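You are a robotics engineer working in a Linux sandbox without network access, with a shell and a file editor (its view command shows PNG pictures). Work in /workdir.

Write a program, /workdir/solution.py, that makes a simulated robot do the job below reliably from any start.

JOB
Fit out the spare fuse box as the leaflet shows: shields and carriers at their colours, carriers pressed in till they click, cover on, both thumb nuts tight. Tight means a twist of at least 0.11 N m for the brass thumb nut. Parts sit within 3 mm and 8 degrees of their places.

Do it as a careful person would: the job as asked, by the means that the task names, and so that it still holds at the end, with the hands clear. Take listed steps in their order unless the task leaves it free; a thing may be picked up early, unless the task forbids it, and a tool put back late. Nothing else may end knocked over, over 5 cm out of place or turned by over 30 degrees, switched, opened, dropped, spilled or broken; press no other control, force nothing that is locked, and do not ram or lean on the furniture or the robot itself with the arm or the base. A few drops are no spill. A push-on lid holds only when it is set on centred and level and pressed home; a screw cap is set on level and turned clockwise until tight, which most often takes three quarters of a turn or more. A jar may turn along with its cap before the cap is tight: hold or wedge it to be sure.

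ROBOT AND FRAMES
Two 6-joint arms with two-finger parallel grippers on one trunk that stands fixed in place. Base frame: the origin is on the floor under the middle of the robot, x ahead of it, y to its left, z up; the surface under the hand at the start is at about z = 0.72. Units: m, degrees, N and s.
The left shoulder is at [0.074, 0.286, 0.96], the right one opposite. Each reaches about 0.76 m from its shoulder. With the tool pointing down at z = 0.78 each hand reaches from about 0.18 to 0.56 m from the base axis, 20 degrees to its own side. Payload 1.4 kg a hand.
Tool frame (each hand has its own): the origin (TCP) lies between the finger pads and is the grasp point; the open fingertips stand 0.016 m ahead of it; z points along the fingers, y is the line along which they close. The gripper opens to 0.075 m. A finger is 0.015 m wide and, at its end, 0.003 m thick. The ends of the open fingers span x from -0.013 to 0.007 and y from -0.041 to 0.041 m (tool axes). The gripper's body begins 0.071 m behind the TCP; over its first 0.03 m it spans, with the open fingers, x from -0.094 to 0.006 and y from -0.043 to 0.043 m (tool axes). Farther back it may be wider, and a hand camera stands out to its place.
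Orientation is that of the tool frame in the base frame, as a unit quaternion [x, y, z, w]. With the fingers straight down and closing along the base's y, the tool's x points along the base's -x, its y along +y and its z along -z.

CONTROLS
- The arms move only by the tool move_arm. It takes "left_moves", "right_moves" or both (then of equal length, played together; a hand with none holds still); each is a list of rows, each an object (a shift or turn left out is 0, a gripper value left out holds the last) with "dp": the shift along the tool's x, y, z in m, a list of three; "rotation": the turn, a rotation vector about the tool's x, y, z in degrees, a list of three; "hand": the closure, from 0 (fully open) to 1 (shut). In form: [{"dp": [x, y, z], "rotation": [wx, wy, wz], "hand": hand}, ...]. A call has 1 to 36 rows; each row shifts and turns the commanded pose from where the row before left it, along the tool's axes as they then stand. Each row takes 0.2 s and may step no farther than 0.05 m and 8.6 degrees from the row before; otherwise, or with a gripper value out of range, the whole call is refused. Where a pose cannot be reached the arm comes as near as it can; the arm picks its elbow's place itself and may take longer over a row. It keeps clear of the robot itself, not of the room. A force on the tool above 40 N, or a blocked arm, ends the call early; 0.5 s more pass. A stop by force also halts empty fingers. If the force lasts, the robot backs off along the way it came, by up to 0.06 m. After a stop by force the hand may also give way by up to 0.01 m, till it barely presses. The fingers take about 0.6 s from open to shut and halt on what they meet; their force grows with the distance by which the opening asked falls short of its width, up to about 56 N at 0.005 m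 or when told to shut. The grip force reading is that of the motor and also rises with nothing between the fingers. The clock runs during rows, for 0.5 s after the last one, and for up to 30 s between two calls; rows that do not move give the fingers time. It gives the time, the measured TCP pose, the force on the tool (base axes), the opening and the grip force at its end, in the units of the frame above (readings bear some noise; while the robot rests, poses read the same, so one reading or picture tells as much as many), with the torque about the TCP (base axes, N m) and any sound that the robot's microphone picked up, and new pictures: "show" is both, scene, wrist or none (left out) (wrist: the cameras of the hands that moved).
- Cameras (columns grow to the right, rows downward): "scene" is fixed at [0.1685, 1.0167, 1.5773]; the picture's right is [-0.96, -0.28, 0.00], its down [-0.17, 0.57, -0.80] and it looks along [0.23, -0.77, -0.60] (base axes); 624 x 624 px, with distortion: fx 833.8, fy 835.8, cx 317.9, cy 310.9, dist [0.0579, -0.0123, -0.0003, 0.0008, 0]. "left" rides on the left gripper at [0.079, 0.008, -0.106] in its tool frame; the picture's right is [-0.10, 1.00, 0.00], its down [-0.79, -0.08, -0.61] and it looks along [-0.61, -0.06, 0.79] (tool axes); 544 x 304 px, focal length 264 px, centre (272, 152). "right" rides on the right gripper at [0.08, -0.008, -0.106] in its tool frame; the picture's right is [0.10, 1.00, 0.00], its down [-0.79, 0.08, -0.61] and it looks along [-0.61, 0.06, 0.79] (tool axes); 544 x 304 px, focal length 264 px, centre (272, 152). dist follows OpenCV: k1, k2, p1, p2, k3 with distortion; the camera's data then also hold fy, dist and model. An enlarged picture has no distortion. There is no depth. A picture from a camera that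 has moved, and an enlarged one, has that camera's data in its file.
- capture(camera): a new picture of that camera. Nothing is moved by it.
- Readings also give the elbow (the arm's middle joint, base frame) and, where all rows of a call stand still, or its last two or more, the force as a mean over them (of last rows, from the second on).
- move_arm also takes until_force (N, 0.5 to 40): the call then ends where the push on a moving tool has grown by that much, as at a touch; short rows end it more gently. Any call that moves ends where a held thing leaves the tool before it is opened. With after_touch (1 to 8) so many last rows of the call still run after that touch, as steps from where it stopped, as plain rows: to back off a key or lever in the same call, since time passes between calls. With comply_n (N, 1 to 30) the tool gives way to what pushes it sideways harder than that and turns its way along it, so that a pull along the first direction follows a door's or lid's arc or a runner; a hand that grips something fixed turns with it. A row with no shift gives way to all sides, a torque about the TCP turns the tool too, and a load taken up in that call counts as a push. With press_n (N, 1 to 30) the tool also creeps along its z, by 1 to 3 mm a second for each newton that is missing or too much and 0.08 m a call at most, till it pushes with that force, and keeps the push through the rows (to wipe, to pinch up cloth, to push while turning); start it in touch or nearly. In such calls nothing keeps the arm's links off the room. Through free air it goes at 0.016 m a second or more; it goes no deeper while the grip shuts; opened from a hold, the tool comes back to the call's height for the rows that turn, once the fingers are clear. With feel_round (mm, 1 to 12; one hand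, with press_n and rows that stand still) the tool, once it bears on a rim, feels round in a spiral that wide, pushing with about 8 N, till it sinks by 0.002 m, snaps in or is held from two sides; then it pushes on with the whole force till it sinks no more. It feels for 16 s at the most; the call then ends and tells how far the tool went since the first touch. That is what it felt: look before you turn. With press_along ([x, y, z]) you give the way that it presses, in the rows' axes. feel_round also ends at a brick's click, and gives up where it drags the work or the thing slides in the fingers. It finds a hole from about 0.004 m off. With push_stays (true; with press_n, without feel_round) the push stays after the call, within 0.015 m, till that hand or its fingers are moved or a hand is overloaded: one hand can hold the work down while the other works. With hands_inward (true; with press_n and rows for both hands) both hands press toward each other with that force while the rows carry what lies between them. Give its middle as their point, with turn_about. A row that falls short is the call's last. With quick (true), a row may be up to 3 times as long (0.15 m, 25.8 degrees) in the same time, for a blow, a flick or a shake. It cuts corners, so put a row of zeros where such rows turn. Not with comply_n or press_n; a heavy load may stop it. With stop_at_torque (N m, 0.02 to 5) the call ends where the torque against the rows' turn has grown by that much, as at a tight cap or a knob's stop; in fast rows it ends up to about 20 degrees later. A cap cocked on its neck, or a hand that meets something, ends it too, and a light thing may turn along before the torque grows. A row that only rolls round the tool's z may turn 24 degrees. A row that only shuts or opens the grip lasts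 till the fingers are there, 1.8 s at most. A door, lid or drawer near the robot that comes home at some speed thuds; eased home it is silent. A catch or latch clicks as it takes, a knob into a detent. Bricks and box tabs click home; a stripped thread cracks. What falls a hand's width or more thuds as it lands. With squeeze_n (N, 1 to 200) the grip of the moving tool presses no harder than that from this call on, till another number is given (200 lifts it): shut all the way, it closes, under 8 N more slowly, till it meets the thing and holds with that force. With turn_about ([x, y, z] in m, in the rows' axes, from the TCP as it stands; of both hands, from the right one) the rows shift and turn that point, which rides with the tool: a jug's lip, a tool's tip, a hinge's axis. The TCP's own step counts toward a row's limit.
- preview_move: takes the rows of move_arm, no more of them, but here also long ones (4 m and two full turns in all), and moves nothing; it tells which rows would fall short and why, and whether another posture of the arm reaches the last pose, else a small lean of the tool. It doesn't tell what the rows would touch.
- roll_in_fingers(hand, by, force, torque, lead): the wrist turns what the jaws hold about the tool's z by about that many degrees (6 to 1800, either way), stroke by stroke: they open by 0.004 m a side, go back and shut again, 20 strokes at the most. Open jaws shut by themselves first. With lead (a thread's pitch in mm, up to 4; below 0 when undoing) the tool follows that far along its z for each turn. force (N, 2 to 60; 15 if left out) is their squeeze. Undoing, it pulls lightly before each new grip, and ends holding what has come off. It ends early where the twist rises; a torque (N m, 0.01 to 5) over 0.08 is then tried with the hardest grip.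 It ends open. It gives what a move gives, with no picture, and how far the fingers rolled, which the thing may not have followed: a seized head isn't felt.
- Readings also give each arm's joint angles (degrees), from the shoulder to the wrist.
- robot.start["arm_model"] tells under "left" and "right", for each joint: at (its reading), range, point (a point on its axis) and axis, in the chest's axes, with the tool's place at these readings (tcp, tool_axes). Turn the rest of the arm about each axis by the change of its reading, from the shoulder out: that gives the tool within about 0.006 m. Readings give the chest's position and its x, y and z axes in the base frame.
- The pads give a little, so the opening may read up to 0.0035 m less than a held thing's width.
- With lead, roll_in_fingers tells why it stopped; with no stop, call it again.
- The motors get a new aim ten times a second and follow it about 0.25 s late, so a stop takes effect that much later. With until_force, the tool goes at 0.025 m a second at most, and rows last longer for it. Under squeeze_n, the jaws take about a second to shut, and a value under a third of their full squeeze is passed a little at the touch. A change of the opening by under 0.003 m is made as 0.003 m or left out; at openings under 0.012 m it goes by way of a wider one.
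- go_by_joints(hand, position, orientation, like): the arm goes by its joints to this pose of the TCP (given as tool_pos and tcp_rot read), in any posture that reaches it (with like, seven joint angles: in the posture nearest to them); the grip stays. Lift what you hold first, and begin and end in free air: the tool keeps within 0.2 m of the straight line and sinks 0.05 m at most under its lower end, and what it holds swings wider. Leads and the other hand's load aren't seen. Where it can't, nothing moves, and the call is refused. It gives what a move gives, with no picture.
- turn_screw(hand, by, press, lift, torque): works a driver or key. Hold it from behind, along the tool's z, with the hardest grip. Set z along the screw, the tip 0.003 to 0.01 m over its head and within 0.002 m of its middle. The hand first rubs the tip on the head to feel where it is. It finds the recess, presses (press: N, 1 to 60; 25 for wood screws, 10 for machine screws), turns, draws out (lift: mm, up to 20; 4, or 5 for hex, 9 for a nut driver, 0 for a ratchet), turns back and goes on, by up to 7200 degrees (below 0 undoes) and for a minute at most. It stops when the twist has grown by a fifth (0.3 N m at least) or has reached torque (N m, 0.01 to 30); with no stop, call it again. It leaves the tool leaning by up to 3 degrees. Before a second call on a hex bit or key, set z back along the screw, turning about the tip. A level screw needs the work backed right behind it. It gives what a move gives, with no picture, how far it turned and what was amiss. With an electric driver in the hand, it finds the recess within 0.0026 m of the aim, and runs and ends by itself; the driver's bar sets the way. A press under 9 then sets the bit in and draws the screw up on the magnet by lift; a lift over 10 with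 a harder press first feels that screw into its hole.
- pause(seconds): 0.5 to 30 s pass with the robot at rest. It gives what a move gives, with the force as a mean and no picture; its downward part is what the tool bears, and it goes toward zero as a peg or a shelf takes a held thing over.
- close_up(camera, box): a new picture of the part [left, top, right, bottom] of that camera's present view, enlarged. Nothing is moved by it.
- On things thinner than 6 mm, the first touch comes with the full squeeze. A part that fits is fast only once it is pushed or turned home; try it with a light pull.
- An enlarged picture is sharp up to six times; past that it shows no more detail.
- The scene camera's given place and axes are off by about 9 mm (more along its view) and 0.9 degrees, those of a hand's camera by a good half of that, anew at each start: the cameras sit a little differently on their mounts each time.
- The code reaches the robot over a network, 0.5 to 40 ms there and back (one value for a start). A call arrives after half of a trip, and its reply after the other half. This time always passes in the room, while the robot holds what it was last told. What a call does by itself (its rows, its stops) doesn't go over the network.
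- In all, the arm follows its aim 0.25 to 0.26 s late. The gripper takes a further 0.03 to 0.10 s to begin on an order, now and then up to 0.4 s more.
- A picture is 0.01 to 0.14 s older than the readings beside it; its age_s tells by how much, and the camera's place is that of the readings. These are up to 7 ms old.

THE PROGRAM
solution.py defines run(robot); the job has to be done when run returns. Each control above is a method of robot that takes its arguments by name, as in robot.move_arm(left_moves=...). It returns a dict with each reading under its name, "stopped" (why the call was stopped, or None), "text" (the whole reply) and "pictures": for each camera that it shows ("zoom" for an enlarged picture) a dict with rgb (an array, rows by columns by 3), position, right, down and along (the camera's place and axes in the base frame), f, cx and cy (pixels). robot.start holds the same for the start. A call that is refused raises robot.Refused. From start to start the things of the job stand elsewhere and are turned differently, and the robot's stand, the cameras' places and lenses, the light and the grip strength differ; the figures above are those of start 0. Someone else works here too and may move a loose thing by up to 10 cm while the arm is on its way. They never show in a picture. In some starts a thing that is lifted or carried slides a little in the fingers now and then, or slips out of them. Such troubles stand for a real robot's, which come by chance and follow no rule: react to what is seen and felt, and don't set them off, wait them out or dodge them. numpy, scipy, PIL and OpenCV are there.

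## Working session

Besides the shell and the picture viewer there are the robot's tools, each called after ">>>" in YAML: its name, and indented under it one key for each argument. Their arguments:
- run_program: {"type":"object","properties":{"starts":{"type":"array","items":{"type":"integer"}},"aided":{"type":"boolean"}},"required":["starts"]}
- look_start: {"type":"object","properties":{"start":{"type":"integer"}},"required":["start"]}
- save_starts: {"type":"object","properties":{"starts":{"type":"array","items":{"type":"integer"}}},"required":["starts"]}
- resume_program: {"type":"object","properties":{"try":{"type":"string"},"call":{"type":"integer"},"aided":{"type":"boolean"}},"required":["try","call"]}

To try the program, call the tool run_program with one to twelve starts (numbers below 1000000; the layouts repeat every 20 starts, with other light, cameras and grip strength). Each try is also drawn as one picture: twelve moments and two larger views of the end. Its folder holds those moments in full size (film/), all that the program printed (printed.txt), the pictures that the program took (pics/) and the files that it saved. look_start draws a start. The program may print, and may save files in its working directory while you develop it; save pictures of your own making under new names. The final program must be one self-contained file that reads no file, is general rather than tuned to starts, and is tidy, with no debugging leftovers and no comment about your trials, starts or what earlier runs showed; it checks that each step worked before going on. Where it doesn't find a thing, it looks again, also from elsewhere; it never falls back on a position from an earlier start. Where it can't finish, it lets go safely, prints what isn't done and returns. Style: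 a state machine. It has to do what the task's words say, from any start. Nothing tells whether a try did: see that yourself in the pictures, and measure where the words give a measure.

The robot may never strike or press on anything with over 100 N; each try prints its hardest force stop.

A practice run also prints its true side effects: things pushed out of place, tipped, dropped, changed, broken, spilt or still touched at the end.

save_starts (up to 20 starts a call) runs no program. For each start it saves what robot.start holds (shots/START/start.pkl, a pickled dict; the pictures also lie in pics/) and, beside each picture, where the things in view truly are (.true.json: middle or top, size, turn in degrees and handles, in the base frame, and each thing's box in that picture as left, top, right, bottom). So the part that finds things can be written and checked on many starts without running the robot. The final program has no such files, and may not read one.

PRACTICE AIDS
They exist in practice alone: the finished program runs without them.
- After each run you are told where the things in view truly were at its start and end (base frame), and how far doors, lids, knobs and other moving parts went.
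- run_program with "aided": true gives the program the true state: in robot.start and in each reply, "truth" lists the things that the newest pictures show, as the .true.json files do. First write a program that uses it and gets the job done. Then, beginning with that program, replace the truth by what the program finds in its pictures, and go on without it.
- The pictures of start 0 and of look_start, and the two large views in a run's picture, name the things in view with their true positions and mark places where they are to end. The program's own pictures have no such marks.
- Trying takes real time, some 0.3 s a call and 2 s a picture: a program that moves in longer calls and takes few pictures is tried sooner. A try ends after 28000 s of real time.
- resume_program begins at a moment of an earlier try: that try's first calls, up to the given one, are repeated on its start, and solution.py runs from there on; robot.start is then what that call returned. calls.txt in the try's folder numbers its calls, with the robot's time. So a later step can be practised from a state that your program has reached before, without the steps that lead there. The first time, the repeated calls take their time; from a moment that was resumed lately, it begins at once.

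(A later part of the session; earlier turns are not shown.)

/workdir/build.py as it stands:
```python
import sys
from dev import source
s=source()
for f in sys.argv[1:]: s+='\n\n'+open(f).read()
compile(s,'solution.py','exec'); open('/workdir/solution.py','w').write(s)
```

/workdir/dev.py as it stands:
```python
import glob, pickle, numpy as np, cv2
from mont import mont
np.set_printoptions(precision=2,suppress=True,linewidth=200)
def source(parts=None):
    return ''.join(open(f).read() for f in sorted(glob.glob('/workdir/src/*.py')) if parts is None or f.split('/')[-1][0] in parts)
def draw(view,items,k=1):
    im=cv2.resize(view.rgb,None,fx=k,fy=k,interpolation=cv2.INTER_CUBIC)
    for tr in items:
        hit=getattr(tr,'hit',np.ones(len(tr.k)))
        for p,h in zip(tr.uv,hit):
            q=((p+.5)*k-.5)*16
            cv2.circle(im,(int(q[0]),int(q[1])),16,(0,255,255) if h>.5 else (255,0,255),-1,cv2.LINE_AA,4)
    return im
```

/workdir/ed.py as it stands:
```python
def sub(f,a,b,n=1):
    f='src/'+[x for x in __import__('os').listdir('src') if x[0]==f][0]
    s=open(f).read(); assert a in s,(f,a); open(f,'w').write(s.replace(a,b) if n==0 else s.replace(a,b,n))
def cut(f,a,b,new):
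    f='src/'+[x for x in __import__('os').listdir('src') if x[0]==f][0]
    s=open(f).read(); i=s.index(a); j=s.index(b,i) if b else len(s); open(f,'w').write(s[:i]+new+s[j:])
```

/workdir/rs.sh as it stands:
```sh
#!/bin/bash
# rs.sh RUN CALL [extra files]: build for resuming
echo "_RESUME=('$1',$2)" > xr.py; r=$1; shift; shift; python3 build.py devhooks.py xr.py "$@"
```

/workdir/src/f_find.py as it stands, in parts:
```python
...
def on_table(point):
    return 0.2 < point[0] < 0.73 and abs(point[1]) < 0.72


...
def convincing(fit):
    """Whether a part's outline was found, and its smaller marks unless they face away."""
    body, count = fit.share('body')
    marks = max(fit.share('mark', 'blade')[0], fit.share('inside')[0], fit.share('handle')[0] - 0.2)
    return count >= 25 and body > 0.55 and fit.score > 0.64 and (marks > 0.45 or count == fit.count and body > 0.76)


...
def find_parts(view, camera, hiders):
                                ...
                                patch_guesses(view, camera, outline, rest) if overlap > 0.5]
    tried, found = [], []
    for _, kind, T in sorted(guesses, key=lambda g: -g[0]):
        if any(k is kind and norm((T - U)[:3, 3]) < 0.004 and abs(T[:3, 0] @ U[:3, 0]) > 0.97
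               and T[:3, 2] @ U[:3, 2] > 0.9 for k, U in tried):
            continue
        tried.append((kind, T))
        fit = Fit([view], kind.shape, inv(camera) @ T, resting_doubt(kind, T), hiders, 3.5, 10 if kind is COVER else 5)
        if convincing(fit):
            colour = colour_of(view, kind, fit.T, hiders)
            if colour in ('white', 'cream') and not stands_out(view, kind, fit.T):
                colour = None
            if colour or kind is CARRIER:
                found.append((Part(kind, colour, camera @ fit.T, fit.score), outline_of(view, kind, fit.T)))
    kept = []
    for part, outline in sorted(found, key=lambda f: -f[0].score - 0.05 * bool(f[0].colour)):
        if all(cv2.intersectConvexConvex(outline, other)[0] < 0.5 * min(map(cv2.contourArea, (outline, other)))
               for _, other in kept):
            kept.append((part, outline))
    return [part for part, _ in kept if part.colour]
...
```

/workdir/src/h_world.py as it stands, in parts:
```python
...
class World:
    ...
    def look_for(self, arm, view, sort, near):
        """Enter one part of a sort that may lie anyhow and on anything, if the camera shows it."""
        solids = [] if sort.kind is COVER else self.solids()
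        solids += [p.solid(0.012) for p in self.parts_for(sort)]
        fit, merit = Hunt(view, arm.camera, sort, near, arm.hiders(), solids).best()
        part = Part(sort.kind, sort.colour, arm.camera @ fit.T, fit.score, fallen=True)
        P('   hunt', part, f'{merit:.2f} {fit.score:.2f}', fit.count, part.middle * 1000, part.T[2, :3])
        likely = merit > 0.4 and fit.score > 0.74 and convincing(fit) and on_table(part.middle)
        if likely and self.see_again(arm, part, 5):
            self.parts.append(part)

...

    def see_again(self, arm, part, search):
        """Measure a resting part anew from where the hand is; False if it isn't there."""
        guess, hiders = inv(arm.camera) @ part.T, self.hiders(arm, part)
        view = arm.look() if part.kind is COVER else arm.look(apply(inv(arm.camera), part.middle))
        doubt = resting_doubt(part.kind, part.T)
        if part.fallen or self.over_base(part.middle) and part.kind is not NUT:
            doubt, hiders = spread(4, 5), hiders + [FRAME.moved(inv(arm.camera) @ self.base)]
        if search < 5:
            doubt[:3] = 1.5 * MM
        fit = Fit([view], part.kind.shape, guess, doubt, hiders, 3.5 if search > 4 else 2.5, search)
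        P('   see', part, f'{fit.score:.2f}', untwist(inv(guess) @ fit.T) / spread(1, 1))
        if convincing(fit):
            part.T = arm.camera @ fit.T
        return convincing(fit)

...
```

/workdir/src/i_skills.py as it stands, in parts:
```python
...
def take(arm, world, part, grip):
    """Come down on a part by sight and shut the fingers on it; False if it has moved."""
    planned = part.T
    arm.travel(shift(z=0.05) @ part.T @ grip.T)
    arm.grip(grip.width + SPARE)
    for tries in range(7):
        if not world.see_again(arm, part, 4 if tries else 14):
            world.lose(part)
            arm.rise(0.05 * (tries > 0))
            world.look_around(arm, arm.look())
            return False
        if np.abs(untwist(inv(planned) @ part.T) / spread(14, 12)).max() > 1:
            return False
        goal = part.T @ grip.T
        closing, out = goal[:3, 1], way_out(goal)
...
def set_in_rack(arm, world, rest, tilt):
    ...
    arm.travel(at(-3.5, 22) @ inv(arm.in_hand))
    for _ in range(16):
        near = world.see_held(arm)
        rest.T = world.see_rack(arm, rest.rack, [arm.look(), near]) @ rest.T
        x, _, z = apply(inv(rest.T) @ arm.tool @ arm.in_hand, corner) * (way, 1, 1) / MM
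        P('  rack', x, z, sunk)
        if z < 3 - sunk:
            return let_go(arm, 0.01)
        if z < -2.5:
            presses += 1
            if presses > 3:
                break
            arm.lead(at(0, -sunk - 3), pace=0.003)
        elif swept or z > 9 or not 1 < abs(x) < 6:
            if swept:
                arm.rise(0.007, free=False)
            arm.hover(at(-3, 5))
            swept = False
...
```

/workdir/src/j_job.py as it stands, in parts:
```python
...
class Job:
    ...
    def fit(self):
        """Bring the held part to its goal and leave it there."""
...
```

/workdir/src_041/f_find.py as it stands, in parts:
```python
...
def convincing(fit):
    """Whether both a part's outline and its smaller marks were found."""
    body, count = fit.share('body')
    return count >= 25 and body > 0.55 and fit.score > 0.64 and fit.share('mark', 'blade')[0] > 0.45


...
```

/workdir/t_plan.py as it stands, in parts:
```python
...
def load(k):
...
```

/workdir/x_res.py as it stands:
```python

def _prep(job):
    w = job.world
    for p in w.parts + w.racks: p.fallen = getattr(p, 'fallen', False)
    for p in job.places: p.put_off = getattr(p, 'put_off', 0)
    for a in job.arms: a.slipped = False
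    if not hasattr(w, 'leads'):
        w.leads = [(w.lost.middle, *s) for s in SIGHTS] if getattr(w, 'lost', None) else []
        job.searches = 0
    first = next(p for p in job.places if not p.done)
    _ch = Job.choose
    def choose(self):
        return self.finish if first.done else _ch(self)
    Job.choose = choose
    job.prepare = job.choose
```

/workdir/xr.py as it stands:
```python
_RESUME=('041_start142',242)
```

```bash
cd /workdir && python3 - <<'E'
from ed import *
sub('i','''        if z < -2.5:
            presses += 1''','''        if z < -2.5 or swept and abs(x) < 1.2:
            presses += 1''')
E
./rs.sh 041_start145 230 x_res.py
```

```text
(no output)
```

>>> resume_program:
  try: "041_start145"
  call: 230

```text
start 145: the program ran to its end; ended at 493 s after 83 calls; force stops 0; side effects: none; picture: runs/043_start145/film.png
truly, at the start (base frame, m): six-way fuse base middle [0.447, 0.013, 0.755], turned -74.0 degrees; green fuse shield middle [0.509, 0.365, 0.73], turned 97.0 degrees; red fuse shield middle [0.408, 0.416, 0.73], turned -94.0 degrees; yellow fuse shield middle [0.483, 0.27, 0.73], turned -94.0 degrees; blue fuse shield middle [0.398, 0.276, 0.73], turned -94.0 degrees; white fuse shield middle [0.494, 0.41, 0.73], turned -94.0 degrees; white fuse shield middle [0.403, 0.346, 0.73], turned -94.0 degrees; fuse cover middle [0.582, 0.333, 0.75], turned -94.0 degrees; green fuse carrier middle [0.396, -0.355, 0.745], turned -90.0 degrees; red fuse carrier middle [0.482, -0.215, 0.745], turned -90.0 degrees; yellow fuse carrier middle [0.396, -0.215, 0.745], turned -90.0 degrees; blue fuse carrier middle [0.482, -0.285, 0.745], turned -90.0 degrees; white fuse carrier middle [0.396, -0.285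, 0.745], turned -90.0 degrees; white fuse carrier middle [0.482, -0.355, 0.745], turned -90.0 degrees; brass thumb nut middle [0.568, -0.245, 0.73], turned -90.0 degrees; brass thumb nut middle [0.568, -0.325, 0.73], turned -90.0 degrees
truly, at the end (base frame, m): six-way fuse base middle [0.447, 0.013, 0.755], turned -74.0 degrees; green fuse shield middle [0.418, 0.114, 0.746], turned 106.0 degrees; red fuse shield middle [0.427, 0.084, 0.746], turned -74.0 degrees; yellow fuse shield middle [0.435, 0.052, 0.746], turned 106.0 degrees; blue fuse shield middle [0.445, 0.022, 0.746], turned -74.0 degrees; white fuse shield middle [0.454, -0.009, 0.746], turned -74.0 degrees; white fuse shield middle [0.462, -0.039, 0.746], turned -74.0 degrees; fuse cover middle [0.582, 0.333, 0.75], turned -94.0 degrees; green fuse carrier middle [0.418, 0.113, 0.754], turned 106.0 degrees; red fuse carrier middle [0.482, -0.215, 0.745], turned -90.0 degrees; yellow fuse carrier middle [0.396, -0.215, 0.745], turned -90.0 degrees; blue fuse carrier middle [0.482, -0.285, 0.745], turned -90.0 degrees; white fuse carrier middle [0.396, -0.285, 0.745], turned -90.0 degrees; white fuse carrier middle [0.482, -0.355, 0.745], turned -90.0 degrees; brass thumb nut middle [0.568, -0.245, 0.73], turned -90.0 degrees; brass thumb nut middle [0.568, -0.325, 0.73], turned -90.0 degrees
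not done: the red carrier in way 5
not done: the yellow carrier in way 4
not done: the blue carrier in way 3
not done: the white carrier in way 2
not done: the white carrier in way 1
not done: the cream cover
not done: the brass nut
not done: the brass nut
```

```bash
cd /workdir && cat > lq.sh <<'E'
#!/bin/bash
grep -e '==' -e '!!' -e 'hunt' runs/$1*/log.txt | cut -c1-130
E
chmod +x lq.sh; ./lq.sh 043; ./rs.sh 041_start146 396 x_res.py
```

```text
   hunt green carrier 0.47 0.82 142 [502.75  84.26 738.4 ] [ 0.58 -0.02 -0.81]
== green carrier -> table left 13.7 0 -10 -40
== green carrier -> rack right 5.7 90 28 20
== green carrier -> green carrier in way 6 right 1.2 0 28 -1
```

>>> resume_program:
  try: "041_start146"
  call: 396

```text
start 146: the program ran to its end; ended at 1087 s after 161 calls; force stops 0; side effects: none; picture: runs/044_start146/film.png
truly, at the start (base frame, m): six-way fuse base middle [0.467, 0.015, 0.755], turned -84.0 degrees; green fuse shield middle [0.478, 0.332, 0.73], turned -93.0 degrees; red fuse shield middle [0.396, 0.406, 0.73], turned -93.0 degrees; yellow fuse shield middle [0.474, 0.262, 0.73], turned -93.0 degrees; blue fuse shield middle [0.388, 0.267, 0.73], turned -93.0 degrees; white fuse shield middle [0.482, 0.402, 0.73], turned -93.0 degrees; white fuse shield middle [0.392, 0.337, 0.73], turned -93.0 degrees; fuse cover middle [0.572, 0.327, 0.75], turned -93.0 degrees; green fuse carrier middle [0.404, -0.362, 0.745], turned -87.0 degrees; red fuse carrier middle [0.483, -0.217, 0.745], turned -87.0 degrees; yellow fuse carrier middle [0.397, -0.222, 0.745], turned -87.0 degrees; blue fuse carrier middle [0.532, -0.303, 0.734], turned 4.0 degrees; white fuse carrier middle [0.4, -0.292,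 0.745], turned -87.0 degrees; white fuse carrier middle [0.49, -0.357, 0.745], turned -87.0 degrees; brass thumb nut middle [0.561, -0.208, 0.73], turned -37.0 degrees; brass thumb nut middle [0.574, -0.323, 0.73], turned -87.0 degrees
truly, at the end (base frame, m): six-way fuse base middle [0.469, 0.015, 0.755], turned -84.0 degrees; green fuse shield middle [0.458, 0.12, 0.746], turned -84.0 degrees; red fuse shield middle [0.461, 0.088, 0.746], turned -84.0 degrees; yellow fuse shield middle [0.465, 0.056, 0.746], turned 96.0 degrees; blue fuse shield middle [0.468, 0.024, 0.746], turned -84.0 degrees; white fuse shield middle [0.471, -0.007, 0.746], turned -84.0 degrees; white fuse shield middle [0.474, -0.04, 0.746], turned -84.0 degrees; fuse cover middle [0.572, 0.327, 0.75], turned -93.0 degrees; green fuse carrier middle [0.458, 0.119, 0.754], turned -84.0 degrees; red fuse carrier middle [0.461, 0.088, 0.754], turned -84.0 degrees; yellow fuse carrier middle [0.465, 0.055, 0.754], turned -84.0 degrees; blue fuse carrier middle [0.468, 0.023, 0.754], turned -85.0 degrees; white fuse carrier middle [0.4, -0.287, 0.745], turned -79.0 degrees; white fuse carrier middle [0.49, -0.357, 0.745], turned -87.0 degrees; brass thumb nut middle [0.561, -0.208, 0.73], turned -37.0 degrees; brass thumb nut middle [0.575, -0.323, 0.73], turned -87.0 degrees
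not done: the white carrier in way 2
not done: the white carrier in way 1
not done: the cream cover
not done: the brass nut
not done: the brass nut
```

```bash
cd /workdir && ./lq.sh 044; ./rs.sh 041_start152 298 x_res.py
```

```text
   hunt blue carrier 0.59 0.82 142 [ 416.25 -301.9   741.73] [-0.56  0.01 -0.83]
== blue carrier -> table right 14.4 180 -20 40
   hunt blue carrier 0.57 0.82 139 [ 416.5  -302.98  740.56] [ 0.57 -0.02 -0.82]
== blue carrier -> table right 14.6 0 -20 40
   hunt blue carrier 0.57 0.81 139 [ 416.77 -302.75  740.75] [ 0.58 -0.02 -0.82]
== blue carrier -> table right 15.5 0 -20 40
   hunt blue carrier 0.58 0.83 139 [ 416.33 -303.03  741.02] [ 0.57 -0.02 -0.82]
== blue carrier -> table right 18.5 0 -20 40
   hunt blue carrier 0.58 0.81 139 [ 416.27 -302.71  741.71] [ 0.57 -0.02 -0.82]
== blue carrier -> table right 20.3 180 20 30
   hunt blue carrier 0.30 0.68 52 [450.79  31.2  758.16] [ 0.22 -0.98 -0.05]
   hunt blue carrier 0.17 0.73 39 [417.98   3.86 786.37] [ 0.05 -0.63  0.78]
   hunt blue carrier 0.15 0.69 52 [472.02  19.36 747.38] [ 0.   -0.99 -0.14]
   hunt blue carrier 0.17 0.70 110 [434.02  -5.28 775.03] [ 0.51  0.69 -0.52]
   hunt blue carrier 0.08 0.87 15 [ 439.85 -228.93  755.72] [ 0.01 -0.11  0.99]
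   hunt blue carrier 0.29 0.76 145 [345.92   0.79 738.19] [ 0.04  0.06 -1.  ]
   hunt blue carrier 0.29 0.69 103 [448.05  -0.6  782.63] [-0.09  0.5   0.86]
   hunt blue carrier 0.04 0.85 48 [ 443.97 -355.91  765.83] [ 0.02  0.09 -1.  ]
   hunt blue carrier 0.05 0.87 14 [ 424.48 -278.15  761.63] [ 0.    1.   -0.01]
   hunt blue carrier 0.23 0.73 67 [462.4   17.78 747.23] [ 0.11  0.99 -0.02]
   hunt blue carrier 0.33 0.63 80 [444.07  29.39 775.7 ] [-0.04 -0.    1.  ]
   hunt blue carrier 0.14 0.73 125 [400.88  78.93 759.85] [ 0.05 -0.59 -0.81]
   hunt blue carrier 0.11 0.66 89 [557.44 336.66 765.96] [ 0.08 -0.48 -0.88]
   hunt blue carrier 0.49 0.74 144 [348.03  13.16 737.04] [ 0.1   0.12 -0.99]
== blue carrier -> table left 14.0 270 42 30
== blue carrier -> rack right 5.3 90 42 -10
== blue carrier -> blue carrier in way 3 right 0.5 0 20 -1
```

>>> resume_program:
  try: "041_start152"
  call: 298

```text
start 152: the program ran to its end; ended at 602 s after 112 calls; force stops 0; side effects: none; picture: runs/045_start152/film.png
truly, at the start (base frame, m): six-way fuse base middle [0.479, 0.119, 0.755], turned -88.0 degrees; green fuse shield middle [0.465, 0.425, 0.73], turned -89.0 degrees; red fuse shield middle [0.378, 0.493, 0.73], turned -89.0 degrees; yellow fuse shield middle [0.467, 0.355, 0.73], turned -89.0 degrees; blue fuse shield middle [0.381, 0.353, 0.73], turned -89.0 degrees; white fuse shield middle [0.464, 0.495, 0.73], turned -89.0 degrees; white fuse shield middle [0.379, 0.423, 0.73], turned -89.0 degrees; fuse cover middle [0.559, 0.426, 0.75], turned -89.0 degrees; green fuse carrier middle [0.4, -0.25, 0.745], turned -88.0 degrees; red fuse carrier middle [0.482, -0.107, 0.745], turned -88.0 degrees; yellow fuse carrier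 middle [0.396, -0.11, 0.745], turned -88.0 degrees; blue fuse carrier middle [0.513, -0.186, 0.745], turned -83.0 degrees; white fuse carrier middle [0.398, -0.18, 0.745], turned -88.0 degrees; white fuse carrier middle [0.486, -0.247, 0.745], turned -88.0 degrees; brass thumb nut middle [0.569, -0.134, 0.73], turned -88.0 degrees; brass thumb nut middle [0.571, -0.214, 0.73], turned -88.0 degrees
truly, at the end (base frame, m): six-way fuse base middle [0.479, 0.12, 0.755], turned -88.0 degrees; green fuse shield middle [0.477, 0.225, 0.746], turned -88.0 degrees; red fuse shield middle [0.478, 0.193, 0.746], turned -88.0 degrees; yellow fuse shield middle [0.478, 0.16, 0.746], turned 92.0 degrees; blue fuse shield middle [0.479, 0.128, 0.746], turned -88.0 degrees; white fuse shield middle [0.481, 0.065, 0.746], turned -88.0 degrees; white fuse shield middle [0.48, 0.097, 0.746], turned -88.0 degrees; fuse cover middle [0.559, 0.426, 0.75], turned -89.0 degrees; green fuse carrier middle [0.476, 0.225, 0.755], turned -88.0 degrees; red fuse carrier middle [0.477, 0.194, 0.755], turned -88.0 degrees; yellow fuse carrier middle [0.396, -0.11, 0.745], turned -88.0 degrees; blue fuse carrier middle [0.513, -0.186, 0.745], turned -83.0 degrees; white fuse carrier middle [0.398, -0.18, 0.745], turned -88.0 degrees; white fuse carrier middle [0.487, -0.247, 0.745], turned -88.0 degrees; brass thumb nut middle [0.569, -0.134, 0.73], turned -88.0 degrees; brass thumb nut middle [0.572, -0.214, 0.73], turned -88.0 degrees
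not done: the yellow carrier in way 4
not done: the blue carrier in way 3
not done: the white carrier in way 2
not done: the white carrier in way 1
not done: the cream cover
not done: the brass nut
not done: the brass nut
```

```bash
cd /workdir && ./lq.sh 045; ./rs.sh 041_start143 512 x_res.py
```

```text
   hunt red carrier 0.57 0.78 163 [493.53 -43.64 745.26] [ 0.13 -0.51  0.85]
== red carrier -> rack right 15.4 90 -20 -30
   hunt red carrier 0.66 0.82 168 [492.75 -45.7  743.42] [ 0.14 -0.5   0.85]
== red carrier -> rack right 15.4 90 -20 -30
   hunt red carrier 0.66 0.82 168 [492.87 -45.73 743.4 ] [ 0.15 -0.5   0.85]
== red carrier -> rack right 18.1 90 -20 -30
== red carrier -> white carrier in way 2 right 2.3 0 35 -1
== red carrier -> red carrier in way 5 left 0.1 0 10 -1
```

>>> resume_program:
  try: "041_start143"
  call: 512

```text
start 143: the program ran to its end; ended at 1003 s after 115 calls; force stops 0; side effects: none; picture: runs/046_start143/film.png
truly, at the start (base frame, m): six-way fuse base middle [0.448, 0.018, 0.755], turned -79.0 degrees; green fuse shield middle [0.459, 0.331, 0.73], turned -93.0 degrees; red fuse shield middle [0.378, 0.406, 0.73], turned -93.0 degrees; yellow fuse shield middle [0.455, 0.261, 0.73], turned -93.0 degrees; blue fuse shield middle [0.369, 0.266, 0.73], turned -93.0 degrees; white fuse shield middle [0.463, 0.401, 0.73], turned -93.0 degrees; white fuse shield middle [0.373, 0.336, 0.73], turned -93.0 degrees; fuse cover middle [0.553, 0.325, 0.75], turned -93.0 degrees; green fuse carrier middle [0.396, -0.355, 0.745], turned -90.0 degrees; red fuse carrier middle [0.482, -0.215, 0.745], turned -90.0 degrees; yellow fuse carrier middle [0.396, -0.215, 0.745], turned -90.0 degrees; blue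 fuse carrier middle [0.482, -0.285, 0.745], turned -90.0 degrees; white fuse carrier middle [0.396, -0.285, 0.745], turned -90.0 degrees; white fuse carrier middle [0.482, -0.355, 0.745], turned -90.0 degrees; brass thumb nut middle [0.574, -0.216, 0.73], turned 23.0 degrees; brass thumb nut middle [0.568, -0.325, 0.73], turned -90.0 degrees
truly, at the end (base frame, m): six-way fuse base middle [0.45, 0.019, 0.755], turned -79.0 degrees; fuse cover middle [0.446, 0.043, 0.768], turned -80.0 degrees; brass thumb nut middle [0.574, -0.216, 0.73], turned 23.0 degrees; brass thumb nut middle [0.568, -0.325, 0.73], turned -90.0 degrees; fuse shield tray middle [0.465, 0.331, 0.728], turned -94.0 degrees; fuse carrier tray middle [0.488, -0.285, 0.731], turned -90.0 degrees
not done: the brass nut
not done: the brass nut
```

```bash
cd /workdir && ./lq.sh 046
```

```text
   hunt cream cover 0.38 0.73 192 [444.59 222.38 756.52] [ 0.21 -0.04 -0.98]
   hunt cream cover 0.48 0.76 233 [443.87 221.8  757.96] [ 0.19 -0.04 -0.98]
== cream cover -> table left 11.2 90 10 10
   hunt cream cover 0.36 0.75 179 [405.22 362.94 755.58] [-1.    0.01 -0.09]
   hunt cream cover 0.51 0.68 219 [447.19 333.06 755.87] [-0.42 -0.   -0.91]
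   hunt cream cover 0.38 0.77 214 [446.99 333.34 756.39] [ 0.43  0.   -0.9 ]
   hunt cream cover 0.25 0.74 143 [448.3  331.99 756.01] [ 0.45 -0.   -0.89]
   hunt cream cover 0.41 0.76 190 [449.82 330.1  753.1 ] [-0.44  0.   -0.9 ]
== cream cover -> table left 12.0 90 -20 10
   hunt cream cover 0.61 0.85 265 [447.34 353.52 753.02] [-1.  0.  0.]
== cream cover -> table left 7.3 270 10 30
== cream cover -> cream cover left 1.3 0 10 0
```

```bash
cd /workdir && grep -v -e ' cal ' -e '^@' -e '^# choose' runs/044*/log.txt | cut -c1-150 | head -50; echo ....; grep -v -e ' cal ' -e '^@' -e '^# choose' runs/045*/log.txt | cut -c1-150 | head -30; echo ....;  grep -v -e ' cal ' runs/046*/log.txt | cut -c1-150 | tail -32
```

```text
# search 618.3
   hunt blue carrier 0.59 0.82 142 [ 416.25 -301.9   741.73] [-0.56  0.01 -0.83]
   see blue carrier 0.84 [ 0.42 -0.15  0.07  0.33 -0.23  0.6 ]
== blue carrier -> table right 14.4 180 -20 40
# pick 623.9
   see blue carrier 0.81 [-2.88 -0.6  -0.98 -0.43 -1.09  0.78]
# search 653.5
   hunt blue carrier 0.57 0.82 139 [ 416.5  -302.98  740.56] [ 0.57 -0.02 -0.82]
   see blue carrier 0.83 [ 0.24 -0.19 -0.29 -0.39  0.11  0.13]
== blue carrier -> table right 14.6 0 -20 40
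# pick 658.1
   see blue carrier 0.82 [ 2.87  2.61 -0.21 -0.07  2.31 -2.12]
# search 685.8
   hunt blue carrier 0.57 0.81 139 [ 416.77 -302.75  740.75] [ 0.58 -0.02 -0.82]
   see blue carrier 0.83 [ 0.31 -0.28 -0.35 -0.34 -0.23  0.25]
== blue carrier -> table right 15.5 0 -20 40
# pick 690.5
   see blue carrier 0.79 [ 2.83  2.53  0.1  -0.35  2.08 -3.06]
# search 718.6
   hunt blue carrier 0.58 0.83 139 [ 416.33 -303.03  741.02] [ 0.57 -0.02 -0.82]
   see blue carrier 0.83 [ 0.02 -0.02 -0.03 -0.35  0.04  0.09]
== blue carrier -> table right 18.5 0 -20 40
# pick 723.1
   see blue carrier 0.80 [ 4.26  1.46 -0.51  0.48  0.88  0.87]
# search 751.7
   hunt blue carrier 0.58 0.81 139 [ 416.27 -302.71  741.71] [ 0.57 -0.02 -0.82]
   see blue carrier 0.83 [-0.23  0.    0.15 -0.46 -0.14  0.48]
== blue carrier -> table right 20.3 180 20 30
# pick 756.2
   see blue carrier 0.84 [ 1.76 -1.1   1.    0.17  0.09  0.05]
   off [ 5.65  1.12 51.64]
   see blue carrier 0.83 [ 1.75  1.3   1.48  0.75  0.19 -0.03]
   off [ 1.82 -2.14 13.52]
   see blue carrier 0.83 [-0.12  0.52 -0.22 -0.03 -0.29 -0.47]
   off [3.15 0.12 1.65]
   gap 0.019 0.02000000000000001 43.8
   held 0.78 [-0.43  0.01 -0.45  0.08 -2.19  0.09] 0
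# fit 788.6
# check 806.3
# search 811.6
   hunt blue carrier 0.30 0.68 52 [450.79  31.2  758.16] [ 0.22 -0.98 -0.05]
# search 814.6
   hunt blue carrier 0.17 0.73 39 [417.98   3.86 786.37] [ 0.05 -0.63  0.78]
# search 822.0
   hunt blue carrier 0.15 0.69 52 [472.02  19.36 747.38] [ 0.   -0.99 -0.14]
# search 830.3
   hunt blue carrier 0.17 0.70 110 [434.02  -5.28 775.03] [ 0.51  0.69 -0.52]
# search 839.6
   hunt blue carrier 0.08 0.87 15 [ 439.85 -228.93  755.72] [ 0.01 -0.11  0.99]
# search 848.7
....
# search 412.1
   hunt red carrier 0.57 0.78 163 [493.53 -43.64 745.26] [ 0.13 -0.51  0.85]
   see red carrier 0.78 [ 0.33  0.55 -0.36  0.82 -0.39 -0.83]
   rack? red carrier 0.33036394681983655 242
== red carrier -> rack right 15.4 90 -20 -30
# pick 415.6
   see red carrier 0.72 [ 1.77 -2.37 -2.28 -1.74 -0.45  2.74]
   off [ 2.8  -0.97 48.05]
   see red carrier 0.68 [-0.3  -0.01  0.22  3.16 -0.14 -4.  ]
# search 432.3
   hunt red carrier 0.66 0.82 168 [492.75 -45.7  743.42] [ 0.14 -0.5   0.85]
   see red carrier 0.81 [-0.37 -0.91  0.45 -1.19  0.26 -0.09]
   rack? red carrier 0.2944801042987164 299
== red carrier -> rack right 15.4 90 -20 -30
# pick 437.6
   see red carrier 0.71 [ 1.64 -0.15 -0.37 -0.19 -0.37  1.82]
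   off [-2.44 -2.55 47.09]
   see red carrier 0.59 [-0.34 -0.27 -0.34 -1.7  -0.78 -0.26]
# search 452.9
   hunt red carrier 0.66 0.82 168 [492.87 -45.73 743.4 ] [ 0.15 -0.5   0.85]
   see red carrier 0.81 [-0.41 -0.82  0.39 -1.06  0.74  0.53]
   rack? red carrier 0.3173052771854115 305
== red carrier -> rack right 18.1 90 -20 -30
# pick 458.3
   see red carrier 0.70 [ 1.55 -0.05 -0.38  0.32 -0.28  1.69]
   off [-0.36 -2.67 47.17]
   see red carrier 0.71 [-0.61  0.2   0.05  2.09 -0.42 -0.42]
   off [ 1.01 -0.51 14.86]
   see red carrier 0.73 [-0.2  -0.13 -0.11  0.5   0.38 -3.14]
   off [ 0.41 -0.45  0.23]
....
   see cream cover 0.81 [-0.15 -0.78  0.75 -0.13  0.09 -0.  ]
   off [ 0.97 -0.27 16.18]
   see cream cover 0.80 [ 0.17  0.84 -0.65  0.14  0.06  0.14]
   off [ 1.16 -0.06  1.18]
   gap 0.0493 0.048 45.0
   held 0.80 [-0.58 -0.04 -0.04 -0.05 -0.02 -0.16] 0
# fit 955.6
   held 0.82 [-0.11  0.04  0.04 -0.04  0.32 -0.02] 0
  holes [ 0.  0. 40.] [ 0.  0. 40.] [-1.06  1.21 38.44] [-0.65  1.21 39.4 ]
  holes [ 0.  0. 24.] [ 0.  0. 30.] [ 1.63  1.89 22.11] [ 1.5   1.76 29.54]
   held 0.80 [ 0.01 -0.03 -0.04  0.06  0.    0.04] 0
  holes [ 0.  0. 17.] [ 0.   0.  22.5] [ 1.57  1.62 15.34] [ 1.08  1.52 21.85]
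  holes [0. 0. 3.] [ 0.   0.  15.5] [ 4.76 -3.03 11.28] [ 4.46 -3.2  19.92]
  holes [ 4.76 -3.03 22.  ] [ 4.76 -3.03 25.  ] [ 5.34 -0.54 16.56] [ 5.23 -0.64 22.81]
   held 0.80 [ 0.02 -0.    0.01 -0.04 -0.05  0.  ] 0
  holes [-1.9   1.21 17.  ] [-1.9   1.21 22.5 ] [ 0.6   0.39 13.49] [ 0.9   0.31 19.35]
  holes [-1.9   1.21  3.  ] [-1.9   1.21 15.5 ] [ 2.67 -2.16 11.33] [ 1.63 -2.33 19.53]
  holes [ 2.67 -2.16 22.  ] [ 2.67 -2.16 25.  ] [ 1.34  0.84 15.74] [ 1.07  0.75 21.75]
   held 0.81 [-0.04 -0.01  0.03 -0.04  0.02 -0.01] 0
  holes [-2.85  0.28 17.  ] [-2.85  0.28 22.5 ] [-1.73  0.48 13.45] [-2.18  0.41 19.05]
  holes [-2.85  0.28  3.  ] [-2.85  0.28 15.5 ] [-1.04 -0.38  2.9 ] [-1.14 -0.75 15.39]
  holes [0 0 1] [ 0.  0. 17.] [0.38 0.3  2.78] [ 0.16 -0.15 16.61]
  holes [0 0 1] [0. 0. 3.] [ 1.6  -0.74  1.39] [ 1.37 -0.76  4.09]
  holes [ 0  0 -5] [ 0  0 -5] [ 1.06 -0.61  2.75] [ 1.2  -0.62  3.56]
  holes [ 2  0 -5] [ 2  0 -5] [ 0.7  -0.23  1.53] [ 0.85 -0.23  2.38]
  holes [-2  0 -5] [-2  0 -5] [ 0.02 -0.97  0.54] [ 0.39 -0.97  1.57]
# check 995.1
   base 0.80 1 340 [-0.56 -2.59  1.26 -0.41 -0.03 -0.31]
  sits cream cover 0.79 0.81 [ 1.6   0.82  0.21  0.12 -0.23 -0.8 ] [ 0.8   0.27  1.6   0.96 -0.54 -0.16]
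# choose 997.7
# finish 997.7
# report 1002.6
```

```bash
cd /workdir && ls runs/046*/ runs/046*/film; grep -h 'sits cream' runs/039*/log.txt runs/040*/log.txt | cut -c1-140
```

```text
runs/046_start143/:
calls.txt
film
film.png
log.pkl
log.txt
mov.pkl
pics
printed.txt
solution.py
st512.pkl
st514.pkl
st517.pkl
st537.pkl
st539.pkl
st541.pkl
st543.pkl
st545.pkl
st548.pkl
st566.pkl
st569.pkl
st587.pkl

runs/046_start143/film:
00_0s.png
01_42s.png
02_84s.png
03_126s.png
04_174s.png
05_245s.png
06_314s.png
07_442s.png
08_615s.png
09_757s.png
10_897s.png
11_1003s.png
  sits cream cover 0.81 0.81 [ 0.1  -0.23 -0.    0.15 -0.37 -0.05] [ 0.3  -0.35  0.06  0.4  -0.76  0.13]
  sits cream cover 0.80 0.80 [ 0.37 -0.53 -0.04  0.07 -0.22 -0.17] [ 0.63 -0.49 -0.22  0.06 -0.45 -0.19]
  sits cream cover 0.81 0.81 [ 0.68 -0.51  0.04  0.21 -0.39  0.13] [ 0.92 -0.64  0.11  0.53 -0.85  0.36]
  sits cream cover 0.82 0.82 [ 0.33 -0.59 -0.17  0.09 -0.22 -0.17] [ 0.77 -0.71 -0.69  0.35 -0.4   0.01]
  sits cream cover 0.82 0.83 [ 0.57 -0.7  -0.13  0.16  0.19  0.09] [ 0.88 -0.52 -0.94  0.35  0.52  0.19]
  sits cream cover 0.79 0.80 [-0.05 -0.49 -0.05  0.2  -0.23  0.23] [ 0.15 -0.63 -0.18  0.59 -0.43  0.49]
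  sits cream cover 0.82 0.82 [ 0.71 -0.5  -0.07  0.17 -0.25  0.07] [ 1.01 -0.67 -0.27  0.51 -0.51  0.32]
  sits cream cover 0.81 0.82 [ 0.91 -0.56 -0.03  0.2  -0.29  0.12] [ 1.12 -0.69 -0.08  0.51 -0.58  0.35]
  sits cream cover 0.82 0.83 [ 0.65 -0.21 -0.05  0.11 -0.39  0.09] [ 1.   -0.23 -0.15  0.2  -0.81  0.14]
  sits cream cover 0.80 0.80 [ 0.4  -0.51 -0.03  0.14 -0.31  0.16] [ 0.64 -0.59 -0.07  0.34 -0.64  0.31]
  sits cream cover 0.81 0.82 [ 0.26 -0.43 -0.05  0.19 -0.15 -0.21] [ 0.45 -0.68 -0.22  0.66 -0.28  0.13]
  sits cream cover 0.81 0.81 [ 0.71 -0.44  0.02  0.06 -0.29  0.04] [ 0.85 -0.47  0.11  0.12 -0.62  0.09]
  sits cream cover 0.82 0.82 [ 0.98 -0.32  0.02  0.15 -0.43  0.09] [ 1.21 -0.43  0.16  0.39 -0.95  0.27]
  sits cream cover 0.83 0.84 [ 0.75 -0.52  0.    0.14 -0.45  0.11] [ 1.08 -0.65  0.05  0.4  -0.98  0.32]
  sits cream cover 0.80 0.81 [ 0.5  -0.52 -0.08  0.22 -0.19 -0.09] [ 0.77 -0.63 -0.34  0.58 -0.34  0.16]
  sits cream cover 0.69 0.80 [ 2.5   1.12  0.1   0.14  0.23 -0.03] [ 0.46 -0.77  2.59  0.63  0.57  0.37]
  sits cream cover 0.80 0.80 [ 0.75  0.96 -0.    0.18 -0.42  0.  ] [ 0.97  0.79  0.09  0.51 -0.89  0.24]
  sits cream cover 0.82 0.82 [ 0.73 -0.4  -0.05  0.23 -0.19  0.05] [ 0.95 -0.56 -0.19  0.58 -0.38  0.31]
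  sits cream cover 0.81 0.82 [ 0.6  -0.59 -0.03  0.11 -0.3  -0.15] [ 0.85 -0.64 -0.08  0.24 -0.6  -0.05]
  sits cream cover 0.80 0.80 [ 0.8  -0.39  0.02  0.07 -0.3  -0.14] [ 0.9  -0.46  0.18  0.2  -0.64 -0.04]
  sits cream cover 0.82 0.82 [ 0.81 -0.34  0.05  0.05 -0.4  -0.03] [ 0.94 -0.43  0.27  0.22 -0.84  0.08]
  sits cream cover 0.82 0.83 [ 0.61 -0.26 -0.06  0.17 -0.19 -0.04] [ 0.81 -0.36 -0.19  0.4  -0.35  0.14]
```

```bash
cd /workdir && python3 - <<'E'
import cv2,pickle,numpy as np
L=pickle.load(open('runs/046_start143/log.pkl','rb'))
a=L[-1]['pic']['rgb'][...,::-1]
b=cv2.imread('runs/046_start143/film/11_1003s.png'); print(a.shape,b.shape)
a=cv2.resize(a,None,fx=2,fy=2,interpolation=cv2.INTER_CUBIC)
cv2.imwrite('v/a.png',a)
E
```

```text
(304, 544, 3) (400, 640, 3)
```

View /workdir/v/a.png

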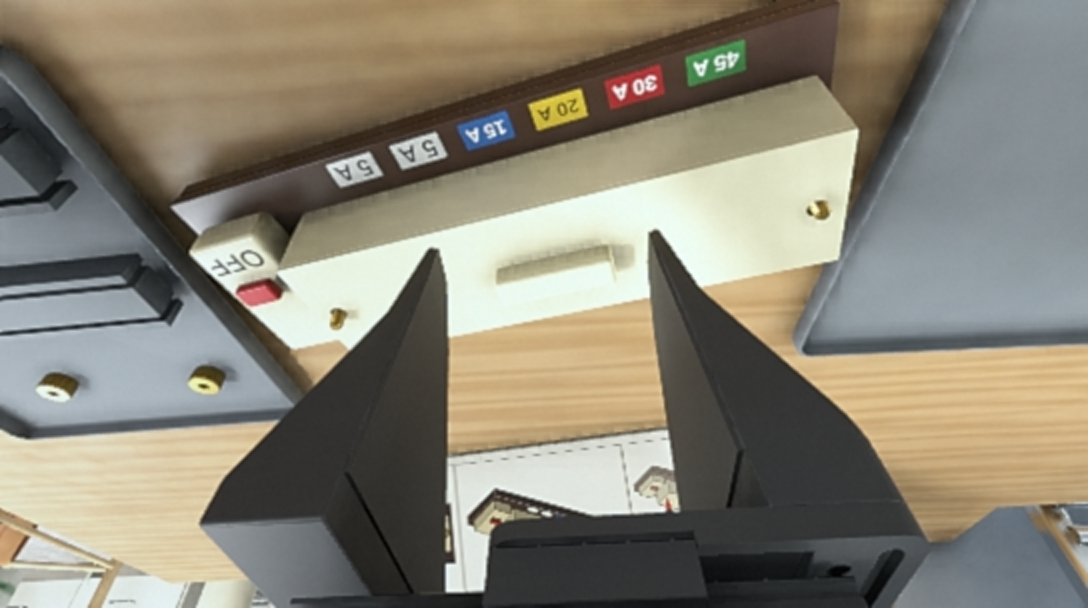

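```bash
cd /workdir && ./rs.sh 046_start143 587; tail -3 runs/046*/calls.txt | cut -c1-200
```

```text
625 997.7 s move_arm
626 997.7 s capture
627 1002.6 s move_arm
```

>>> resume_program:
  try: "046_start143"
  call: 587

```text
start 143: the program ran to its end; ended at 1584 s after 413 calls; force stops 0; side effects: none; picture: runs/047_start143/film.png
truly, at the start (base frame, m): six-way fuse base middle [0.448, 0.018, 0.755], turned -79.0 degrees; green fuse shield middle [0.459, 0.331, 0.73], turned -93.0 degrees; red fuse shield middle [0.378, 0.406, 0.73], turned -93.0 degrees; yellow fuse shield middle [0.455, 0.261, 0.73], turned -93.0 degrees; blue fuse shield middle [0.369, 0.266, 0.73], turned -93.0 degrees; white fuse shield middle [0.463, 0.401, 0.73], turned -93.0 degrees; white fuse shield middle [0.373, 0.336, 0.73], turned -93.0 degrees; fuse cover middle [0.553, 0.325, 0.75], turned -93.0 degrees; green fuse carrier middle [0.396, -0.355, 0.745], turned -90.0 degrees; red fuse carrier middle [0.482, -0.215, 0.745], turned -90.0 degrees; yellow fuse carrier middle [0.396, -0.215, 0.745], turned -90.0 degrees; blue fuse carrier middle [0.482, -0.285, 0.745], turned -90.0 degrees; white fuse carrier middle [0.396, -0.285, 0.745], turned -90.0 degrees; white fuse carrier middle [0.482, -0.355, 0.745], turned -90.0 degrees; brass thumb nut middle [0.574, -0.216, 0.73], turned 23.0 degrees; brass thumb nut middle [0.568, -0.325, 0.73], turned -90.0 degrees
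truly, at the end (base frame, m): six-way fuse base middle [0.448, 0.019, 0.755], turned -79.0 degrees; fuse cover middle [0.444, 0.044, 0.766], turned -79.0 degrees; brass thumb nut middle [0.464, -0.061, 0.787], turned 19.0 degrees; brass thumb nut middle [0.424, 0.147, 0.787], turned -151.0 degrees; fuse shield tray middle [0.465, 0.331, 0.728], turned -94.0 degrees; fuse carrier tray middle [0.488, -0.285, 0.731], turned -90.0 degrees
```

```bash
cd /workdir && for f in runs/039*/log.txt runs/04[0-7]*/log.txt; do grep -B1 -A2 -e '   see .* 0\.[0-6][0-9] \[' $f | awk -v f=$f '/   see .* 0\.[0-6][0-9] \[/{s=$0; getline n; print substr(f,6,12), substr(s,1,80), "|", substr(n,1,30)}'; done | awk '{k=$5; print k, $0}' | sort -n | cut -c1-140 | awk '$1<0.66' | head -90
```

```text
0.00 040_start104    see blue carrier 0.00 [0. 0. 0. 0. 0. 0.] | # choose 642.5
0.10 039_start111    see blue shield 0.10 [ 2.58  4.63  1.7  -0.2   0.28  5.  ] | # choose 175.8
0.11 041_start149    see yellow shield 0.11 [ 2.89  1.05  2.51 -0.51  0.2  -0.3 ] | # choose 308.6
0.15 039_start101    see white shield 0.15 [  8.3  -16.16   3.21   0.17   0.31   2.63] | # choose 88.1
0.15 041_start143    see white carrier 0.15 [ 0.87 -1.15 12.6  -0.15  0.02  0.07] | # choose 600.7
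0.16 040_start104    see blue shield 0.16 [13.7   9.33  7.69 -0.46 -0.99  3.89] | # choose 171.2
0.16 041_start145    see yellow shield 0.16 [-0.09  0.44  0.8   0.15 -0.12 -0.55] | # choose 254.6
0.18 039_start106    see green shield 0.18 [-13.77 -13.31   5.07  -0.06   0.12  -0.43] | # choose 190.3
0.19 041_start152    see green shield 0.19 [15.4  14.28  3.9  -0.1   0.01 -0.45] | # choose 185.3
0.19 041_start155    see white carrier 0.19 [ 1.06  0.35  4.59  0.35  1.6  -0.32] | # choose 1162.6
0.22 041_start157    see green carrier 0.22 [15.74  4.83  9.39  0.07  1.5  -0.08] | # choose 754.0
0.24 039_start111    see yellow carrier 0.24 [ 3.26 11.98 -0.24  0.41 -0.   -0.2 ] | # choose 626.7
0.27 039_start111    see brass nut 0.27 [ 3.11  0.3  -1.42 -0.47  0.35  0.01] |    see brass nut 0.31 [ 9.03 -
0.27 041_start142    see green carrier 0.27 [ 0.49 -0.82 -4.34 -0.09 -0.87 -0.47] |    rack? white carrier 0.0 0
0.30 041_start157    see green carrier 0.30 [ 8.92  0.11 -7.48 -0.42 -1.94 -0.29] | # choose 831.5
0.33 041_start157    see green carrier 0.33 [-6.73  2.71 -2.31 -0.12  1.86 -0.66] | # choose 778.1
0.35 041_start149    see white carrier 0.35 [-4.38 -1.23  2.24 -0.7   4.23  0.01] | # choose 1144.0
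0.40 039_start107    see green carrier 0.40 [-3.01 -3.55 -0.25 -0.1  -4.33 -0.07] | # choose 324.1
0.41 041_start149    see white carrier 0.41 [-14.07  -1.57  10.82  -6.52  -1.66  -3.42] | # choose 1203.7
0.41 041_start152    see red carrier 0.41 [-5.52 -3.74  9.5  -3.32 -5.85 -4.22] | # choose 807.7
0.42 041_start142    see green carrier 0.42 [ 1.37  4.17 -1.95  0.68 -2.69  0.99] |    rack? white carrier 0.25047
0.44 040_start121    see blue carrier 0.44 [ 0.85  0.88 -3.28  0.48 -0.57 -0.18] |    see blue carrier 0.83 [-1.3
0.44 041_start149    see white carrier 0.44 [-2.22  7.12  4.58 -1.42 -3.01 -1.48] | # choose 1174.4
0.45 041_start146    see blue carrier 0.45 [  8.76 -13.99   3.04   1.15  -1.35  -2.34] | # choose 890.7
0.47 039_start111    see green carrier 0.47 [-0.71  1.52  3.61 -4.01 -0.6  -1.58] | # choose 340.0
0.47 041_start157    see green carrier 0.47 [ 1.7  -2.09  0.29  0.37 -1.83 -2.19] | # choose 563.7
0.49 039_start101    see white carrier 0.49 [ 1.41 -3.73 -0.75  1.25 -0.3  -5.23] | # choose 701.4
0.49 041_start142    see green carrier 0.49 [3.7  2.28 0.56 0.46 1.45 0.82] |    rack? white carrier 0.0 0
0.49 041_start153    see blue carrier 0.49 [-0.47  1.71 -3.56  2.19 -3.9   1.12] |    see blue carrier 0.82 [-2.5
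0.49 041_start153    see green carrier 0.49 [ 1.2   2.42 -3.39  2.94 -1.56  2.08] |    see green carrier 0.75 [-3.
0.51 040_start115    see green carrier 0.51 [-0.44  3.08  0.93  5.52 -1.49 -1.96] |    see green carrier 0.80 [-0.
0.53 041_start146    see blue carrier 0.53 [-4.25  5.74  7.75 -5.92  2.28  3.56] | # choose 830.5
0.55 041_start146    see blue carrier 0.55 [  6.98   5.59 -12.05   0.11   0.05   0.94] | # choose 932.7
0.56 039_start106    see blue carrier 0.56 [-2.66 -0.77 -0.41 -1.81  0.11 -0.26] | # choose 477.5
0.56 039_start108    see white carrier 0.56 [ 7.49 11.58  1.62 -3.59 -3.42  4.67] | # choose 704.6
0.58 039_start108    see white carrier 0.58 [  5.96 -12.31   0.29  -8.24   0.37  -3.33] | # choose 735.1
0.59 039_start106    see blue carrier 0.59 [-2.73 -0.43 -0.43 -0.47 -1.89  0.76] | # choose 504.4
0.59 045_start152    see red carrier 0.59 [-0.34 -0.27 -0.34 -1.7  -0.78 -0.26] | # choose 452.9
0.60 039_start106    see blue carrier 0.60 [ 2.51 -0.7  -0.04  2.3  -0.87  0.48] | # choose 523.4
0.61 039_start106    see blue carrier 0.61 [-0.19 -0.7   0.47  0.82  0.03  0.05] | # choose 465.9
0.61 039_start110    see green carrier 0.61 [ -1.77 -13.05   3.49  -0.71   0.13  -0.27] | # choose 341.6
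0.62 039_start106    see blue carrier 0.62 [-1.55  1.44  1.93  1.05 -0.22  0.48] | # choose 492.3
0.62 040_start120    see brass nut 0.62 [ 0.13  0.33  3.28  0.72  1.41 -0.1 ] |    see brass nut 0.63 [ 0.17  
0.62 047_start143    see cream cover 0.62 [ 0.14  0.52 -1.54  0.23 -2.17 -0.03] | # choose 947.3
0.63 039_start111    see green carrier 0.63 [-0.35  0.49  0.31  0.03  0.54  0.14] | # choose 396.3
0.63 039_start112    see green carrier 0.63 [-0.4   1.8  -0.52  0.01 -0.08  0.21] | # choose 323.7
0.64 039_start111    see green carrier 0.64 [-0.24  0.77  0.31 -0.22  0.14  0.1 ] | # choose 408.2
0.64 039_start112    see green carrier 0.64 [-0.29  0.32  0.24 -0.02 -0.02 -0.03] | # choose 311.6
0.64 041_start150    see red shield 0.64 [-0.25 -0.53  0.3  -0.17 -0.26 -0.05] | # choose 440.2
0.65 039_start110    see green carrier 0.65 [-0.67  0.17  0.54  0.04  0.54  0.05] |    off [ 0.07 -0.24 -0.68]
0.65 041_start150    see cream cover 0.65 [-0.06 -4.94 -4.24  1.31  1.73  0.57] |    off [-0.69  7.09 55.  ]
0.65 046_start143    see cream cover 0.65 [ 0.95  0.82 -0.59 -0.57  0.76  0.67] |    off [ 1.95  0.94 24.85]
```

```bash
cd /workdir && python3 - <<'E'
from ed import *
sub('f','''    """Whether a part's outline was found, and its smaller marks unless they face away."""''','''    """Whether both a part's outline and its smaller marks were found."""''')
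sub('f','fit.score > 0.64 and (marks > 0.45 or count == fit.count and body > 0.76)','fit.score > 0.64 and marks > 0.45')
sub('h','''        likely = merit > 0.4 and fit.score > 0.74 and convincing(fit) and on_table(part.middle)
        if likely and self.see_again(arm, part, 5):''','''        if merit > 0.4 and fit.score > 0.73 and on_table(part.middle) and self.see_again(arm, part, 5):''')
sub('h','''    def see_again(self, arm, part, search):
        """Measure a resting part anew from where the hand is; False if it isn't there."""''','''    def see_again(self, arm, part, search, enough=0.76):
        """Measure a resting part anew from where the hand is; False if it isn't there.

        It is looked for up to `search` mm aside. With a score of `enough` its marks may be hidden.
        """''')
sub('h','''        if convincing(fit):
            part.T = arm.camera @ fit.T
        return convincing(fit)
''','''        seen = convincing(fit) or fit.score > enough and fit.count > 50
        if seen:
            part.T = arm.camera @ fit.T
        return seen
''')
sub('i','''        if not world.see_again(arm, part, 4 if tries else 14):''','''        if not (world.see_again(arm, part, 4, 0.56) if tries else world.see_again(arm, part, 14)):''')
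E
grep -v -e ' cal ' -e '^@' -e '^# choose' runs/044*/log.txt | cut -c1-150 | sed -n '66,100p'; python3 - <<'E'
import pickle
L=pickle.load(open('/workdir/runs/044_start146/log.pkl','rb')); print([(i,l['side'][0],l['zoom']) for i,l in enumerate(L)][:50])
E
```

```text
# search 919.1
   hunt blue carrier 0.49 0.74 144 [348.03  13.16 737.04] [ 0.1   0.12 -0.99]
   see blue carrier 0.84 [ 2.59  6.39  9.44  6.5  -5.9   4.15]
== blue carrier -> table left 14.0 270 42 30
# pick 927.0
   see blue carrier 0.77 [ 0.81  2.1  -2.45 -0.78  0.76 -2.13]
   off [-4.34 -2.   46.49]
   see blue carrier 0.76 [-0.41 -0.28 -0.14 -0.03 -0.68  0.07]
   off [ 0.29 -0.88 21.14]
   see blue carrier 0.81 [ 1.75 -0.3   0.1  -1.39  0.01  0.03]
   off [ 0.24 -1.68  1.83]
   gap 0.0432 0.044000000000000004 44.4
   held 0.82 [ 0.1  -0.54 -0.21 -2.21 -0.72 -0.76] 0
# fit 965.3
# check 979.8
== blue carrier -> rack right 5.3 90 42 -10
# pick 982.7
   see blue carrier 0.79 [-2.79  2.78  0.44  2.53  1.41 -1.59]
   off [-2.47 -1.46 45.36]
   see blue carrier 0.80 [-0.09  0.66  1.69 -0.99  0.11 -0.17]
   off [ 1.45  0.62 18.68]
   see blue carrier 0.78 [ 0.8  -0.19 -0.96 -0.79  0.43 -0.17]
   off [-0.45 -0.64 -1.38]
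   gap 0.043 0.044 43.2
   held 0.83 [-0.03 -0.08  1.89  0.67  0.62  0.1 ] 0
# fit 1004.8
   held 0.83 [ 0.17  0.17 -1.09 -0.39 -0.18 -0.09] 0
   rack 0.84 227 [-3.13  2.88 -1.1   0.16 -0.06  0.05]
  rack -0.9729936847160217 22.22519261148617 16.64282717288205
   held 0.83 [-0.06 -0.11  0.53  0.17  0.06  0.02] 0
   rack 0.84 230 [ 0.13  2.05 -0.03 -0.29  0.22  0.28]
  rack -3.514741696540388 5.126289051313193 16.64282717288205
   held 0.83 [-0.02 -0.   -0.02 -0.    0.05  0.02] 0
   rack 0.84 233 [ 0.54  0.37  0.43 -0.34  0.08 -0.15]
  rack 0.5739559296470168 -3.2771404257192076 16.64282717288205
[(0, 'r', False), (1, 'r', True), (2, 'r', True), (3, 'r', False), (4, 'r', False), (5, 'r', True), (6, 'r', True), (7, 'r', False), (8, 'r', False), (9, 'r', True), (10, 'r', True), (11, 'r', False), (12, 'r', False), (13, 'r', True), (14, 'r', True), (15, 'r', False), (16, 'r', False), (17, 'r', True), (18, 'r', True), (19, 'r', True), (20, 'r', True), (21, 'r', True), (22, 'r', False), (23, 'r', False), (24, 'r', False), (25, 'r', False), (26, 'r', False), (27, 'r', False), (28, 'r', False), (29, 'r', False), (30, 'r', False), (31, 'r', False), (32, 'r', False), (33, 'r', False), (34, 'l', False), (35, 'l', False), (36, 'l', False), (37, 'l', True), (38, 'l', True), (39, 'l', True), (40, 'l', True), (41, 'l', True), (42, 'l', False), (43, 'r', True), (44, 'r', True), (45, 'r', True), (46, 'r', True), (47, 'r', True), (48, 'r', False), (49, 'r', True)]
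```

```bash
cd /workdir && python3 build.py devhooks.py && python3 lint.py | grep -v 'unused local'; cp -r src src_048
```

```text
unused globals {'_time', 'run'}
unused methods []
unused attrs set()
```

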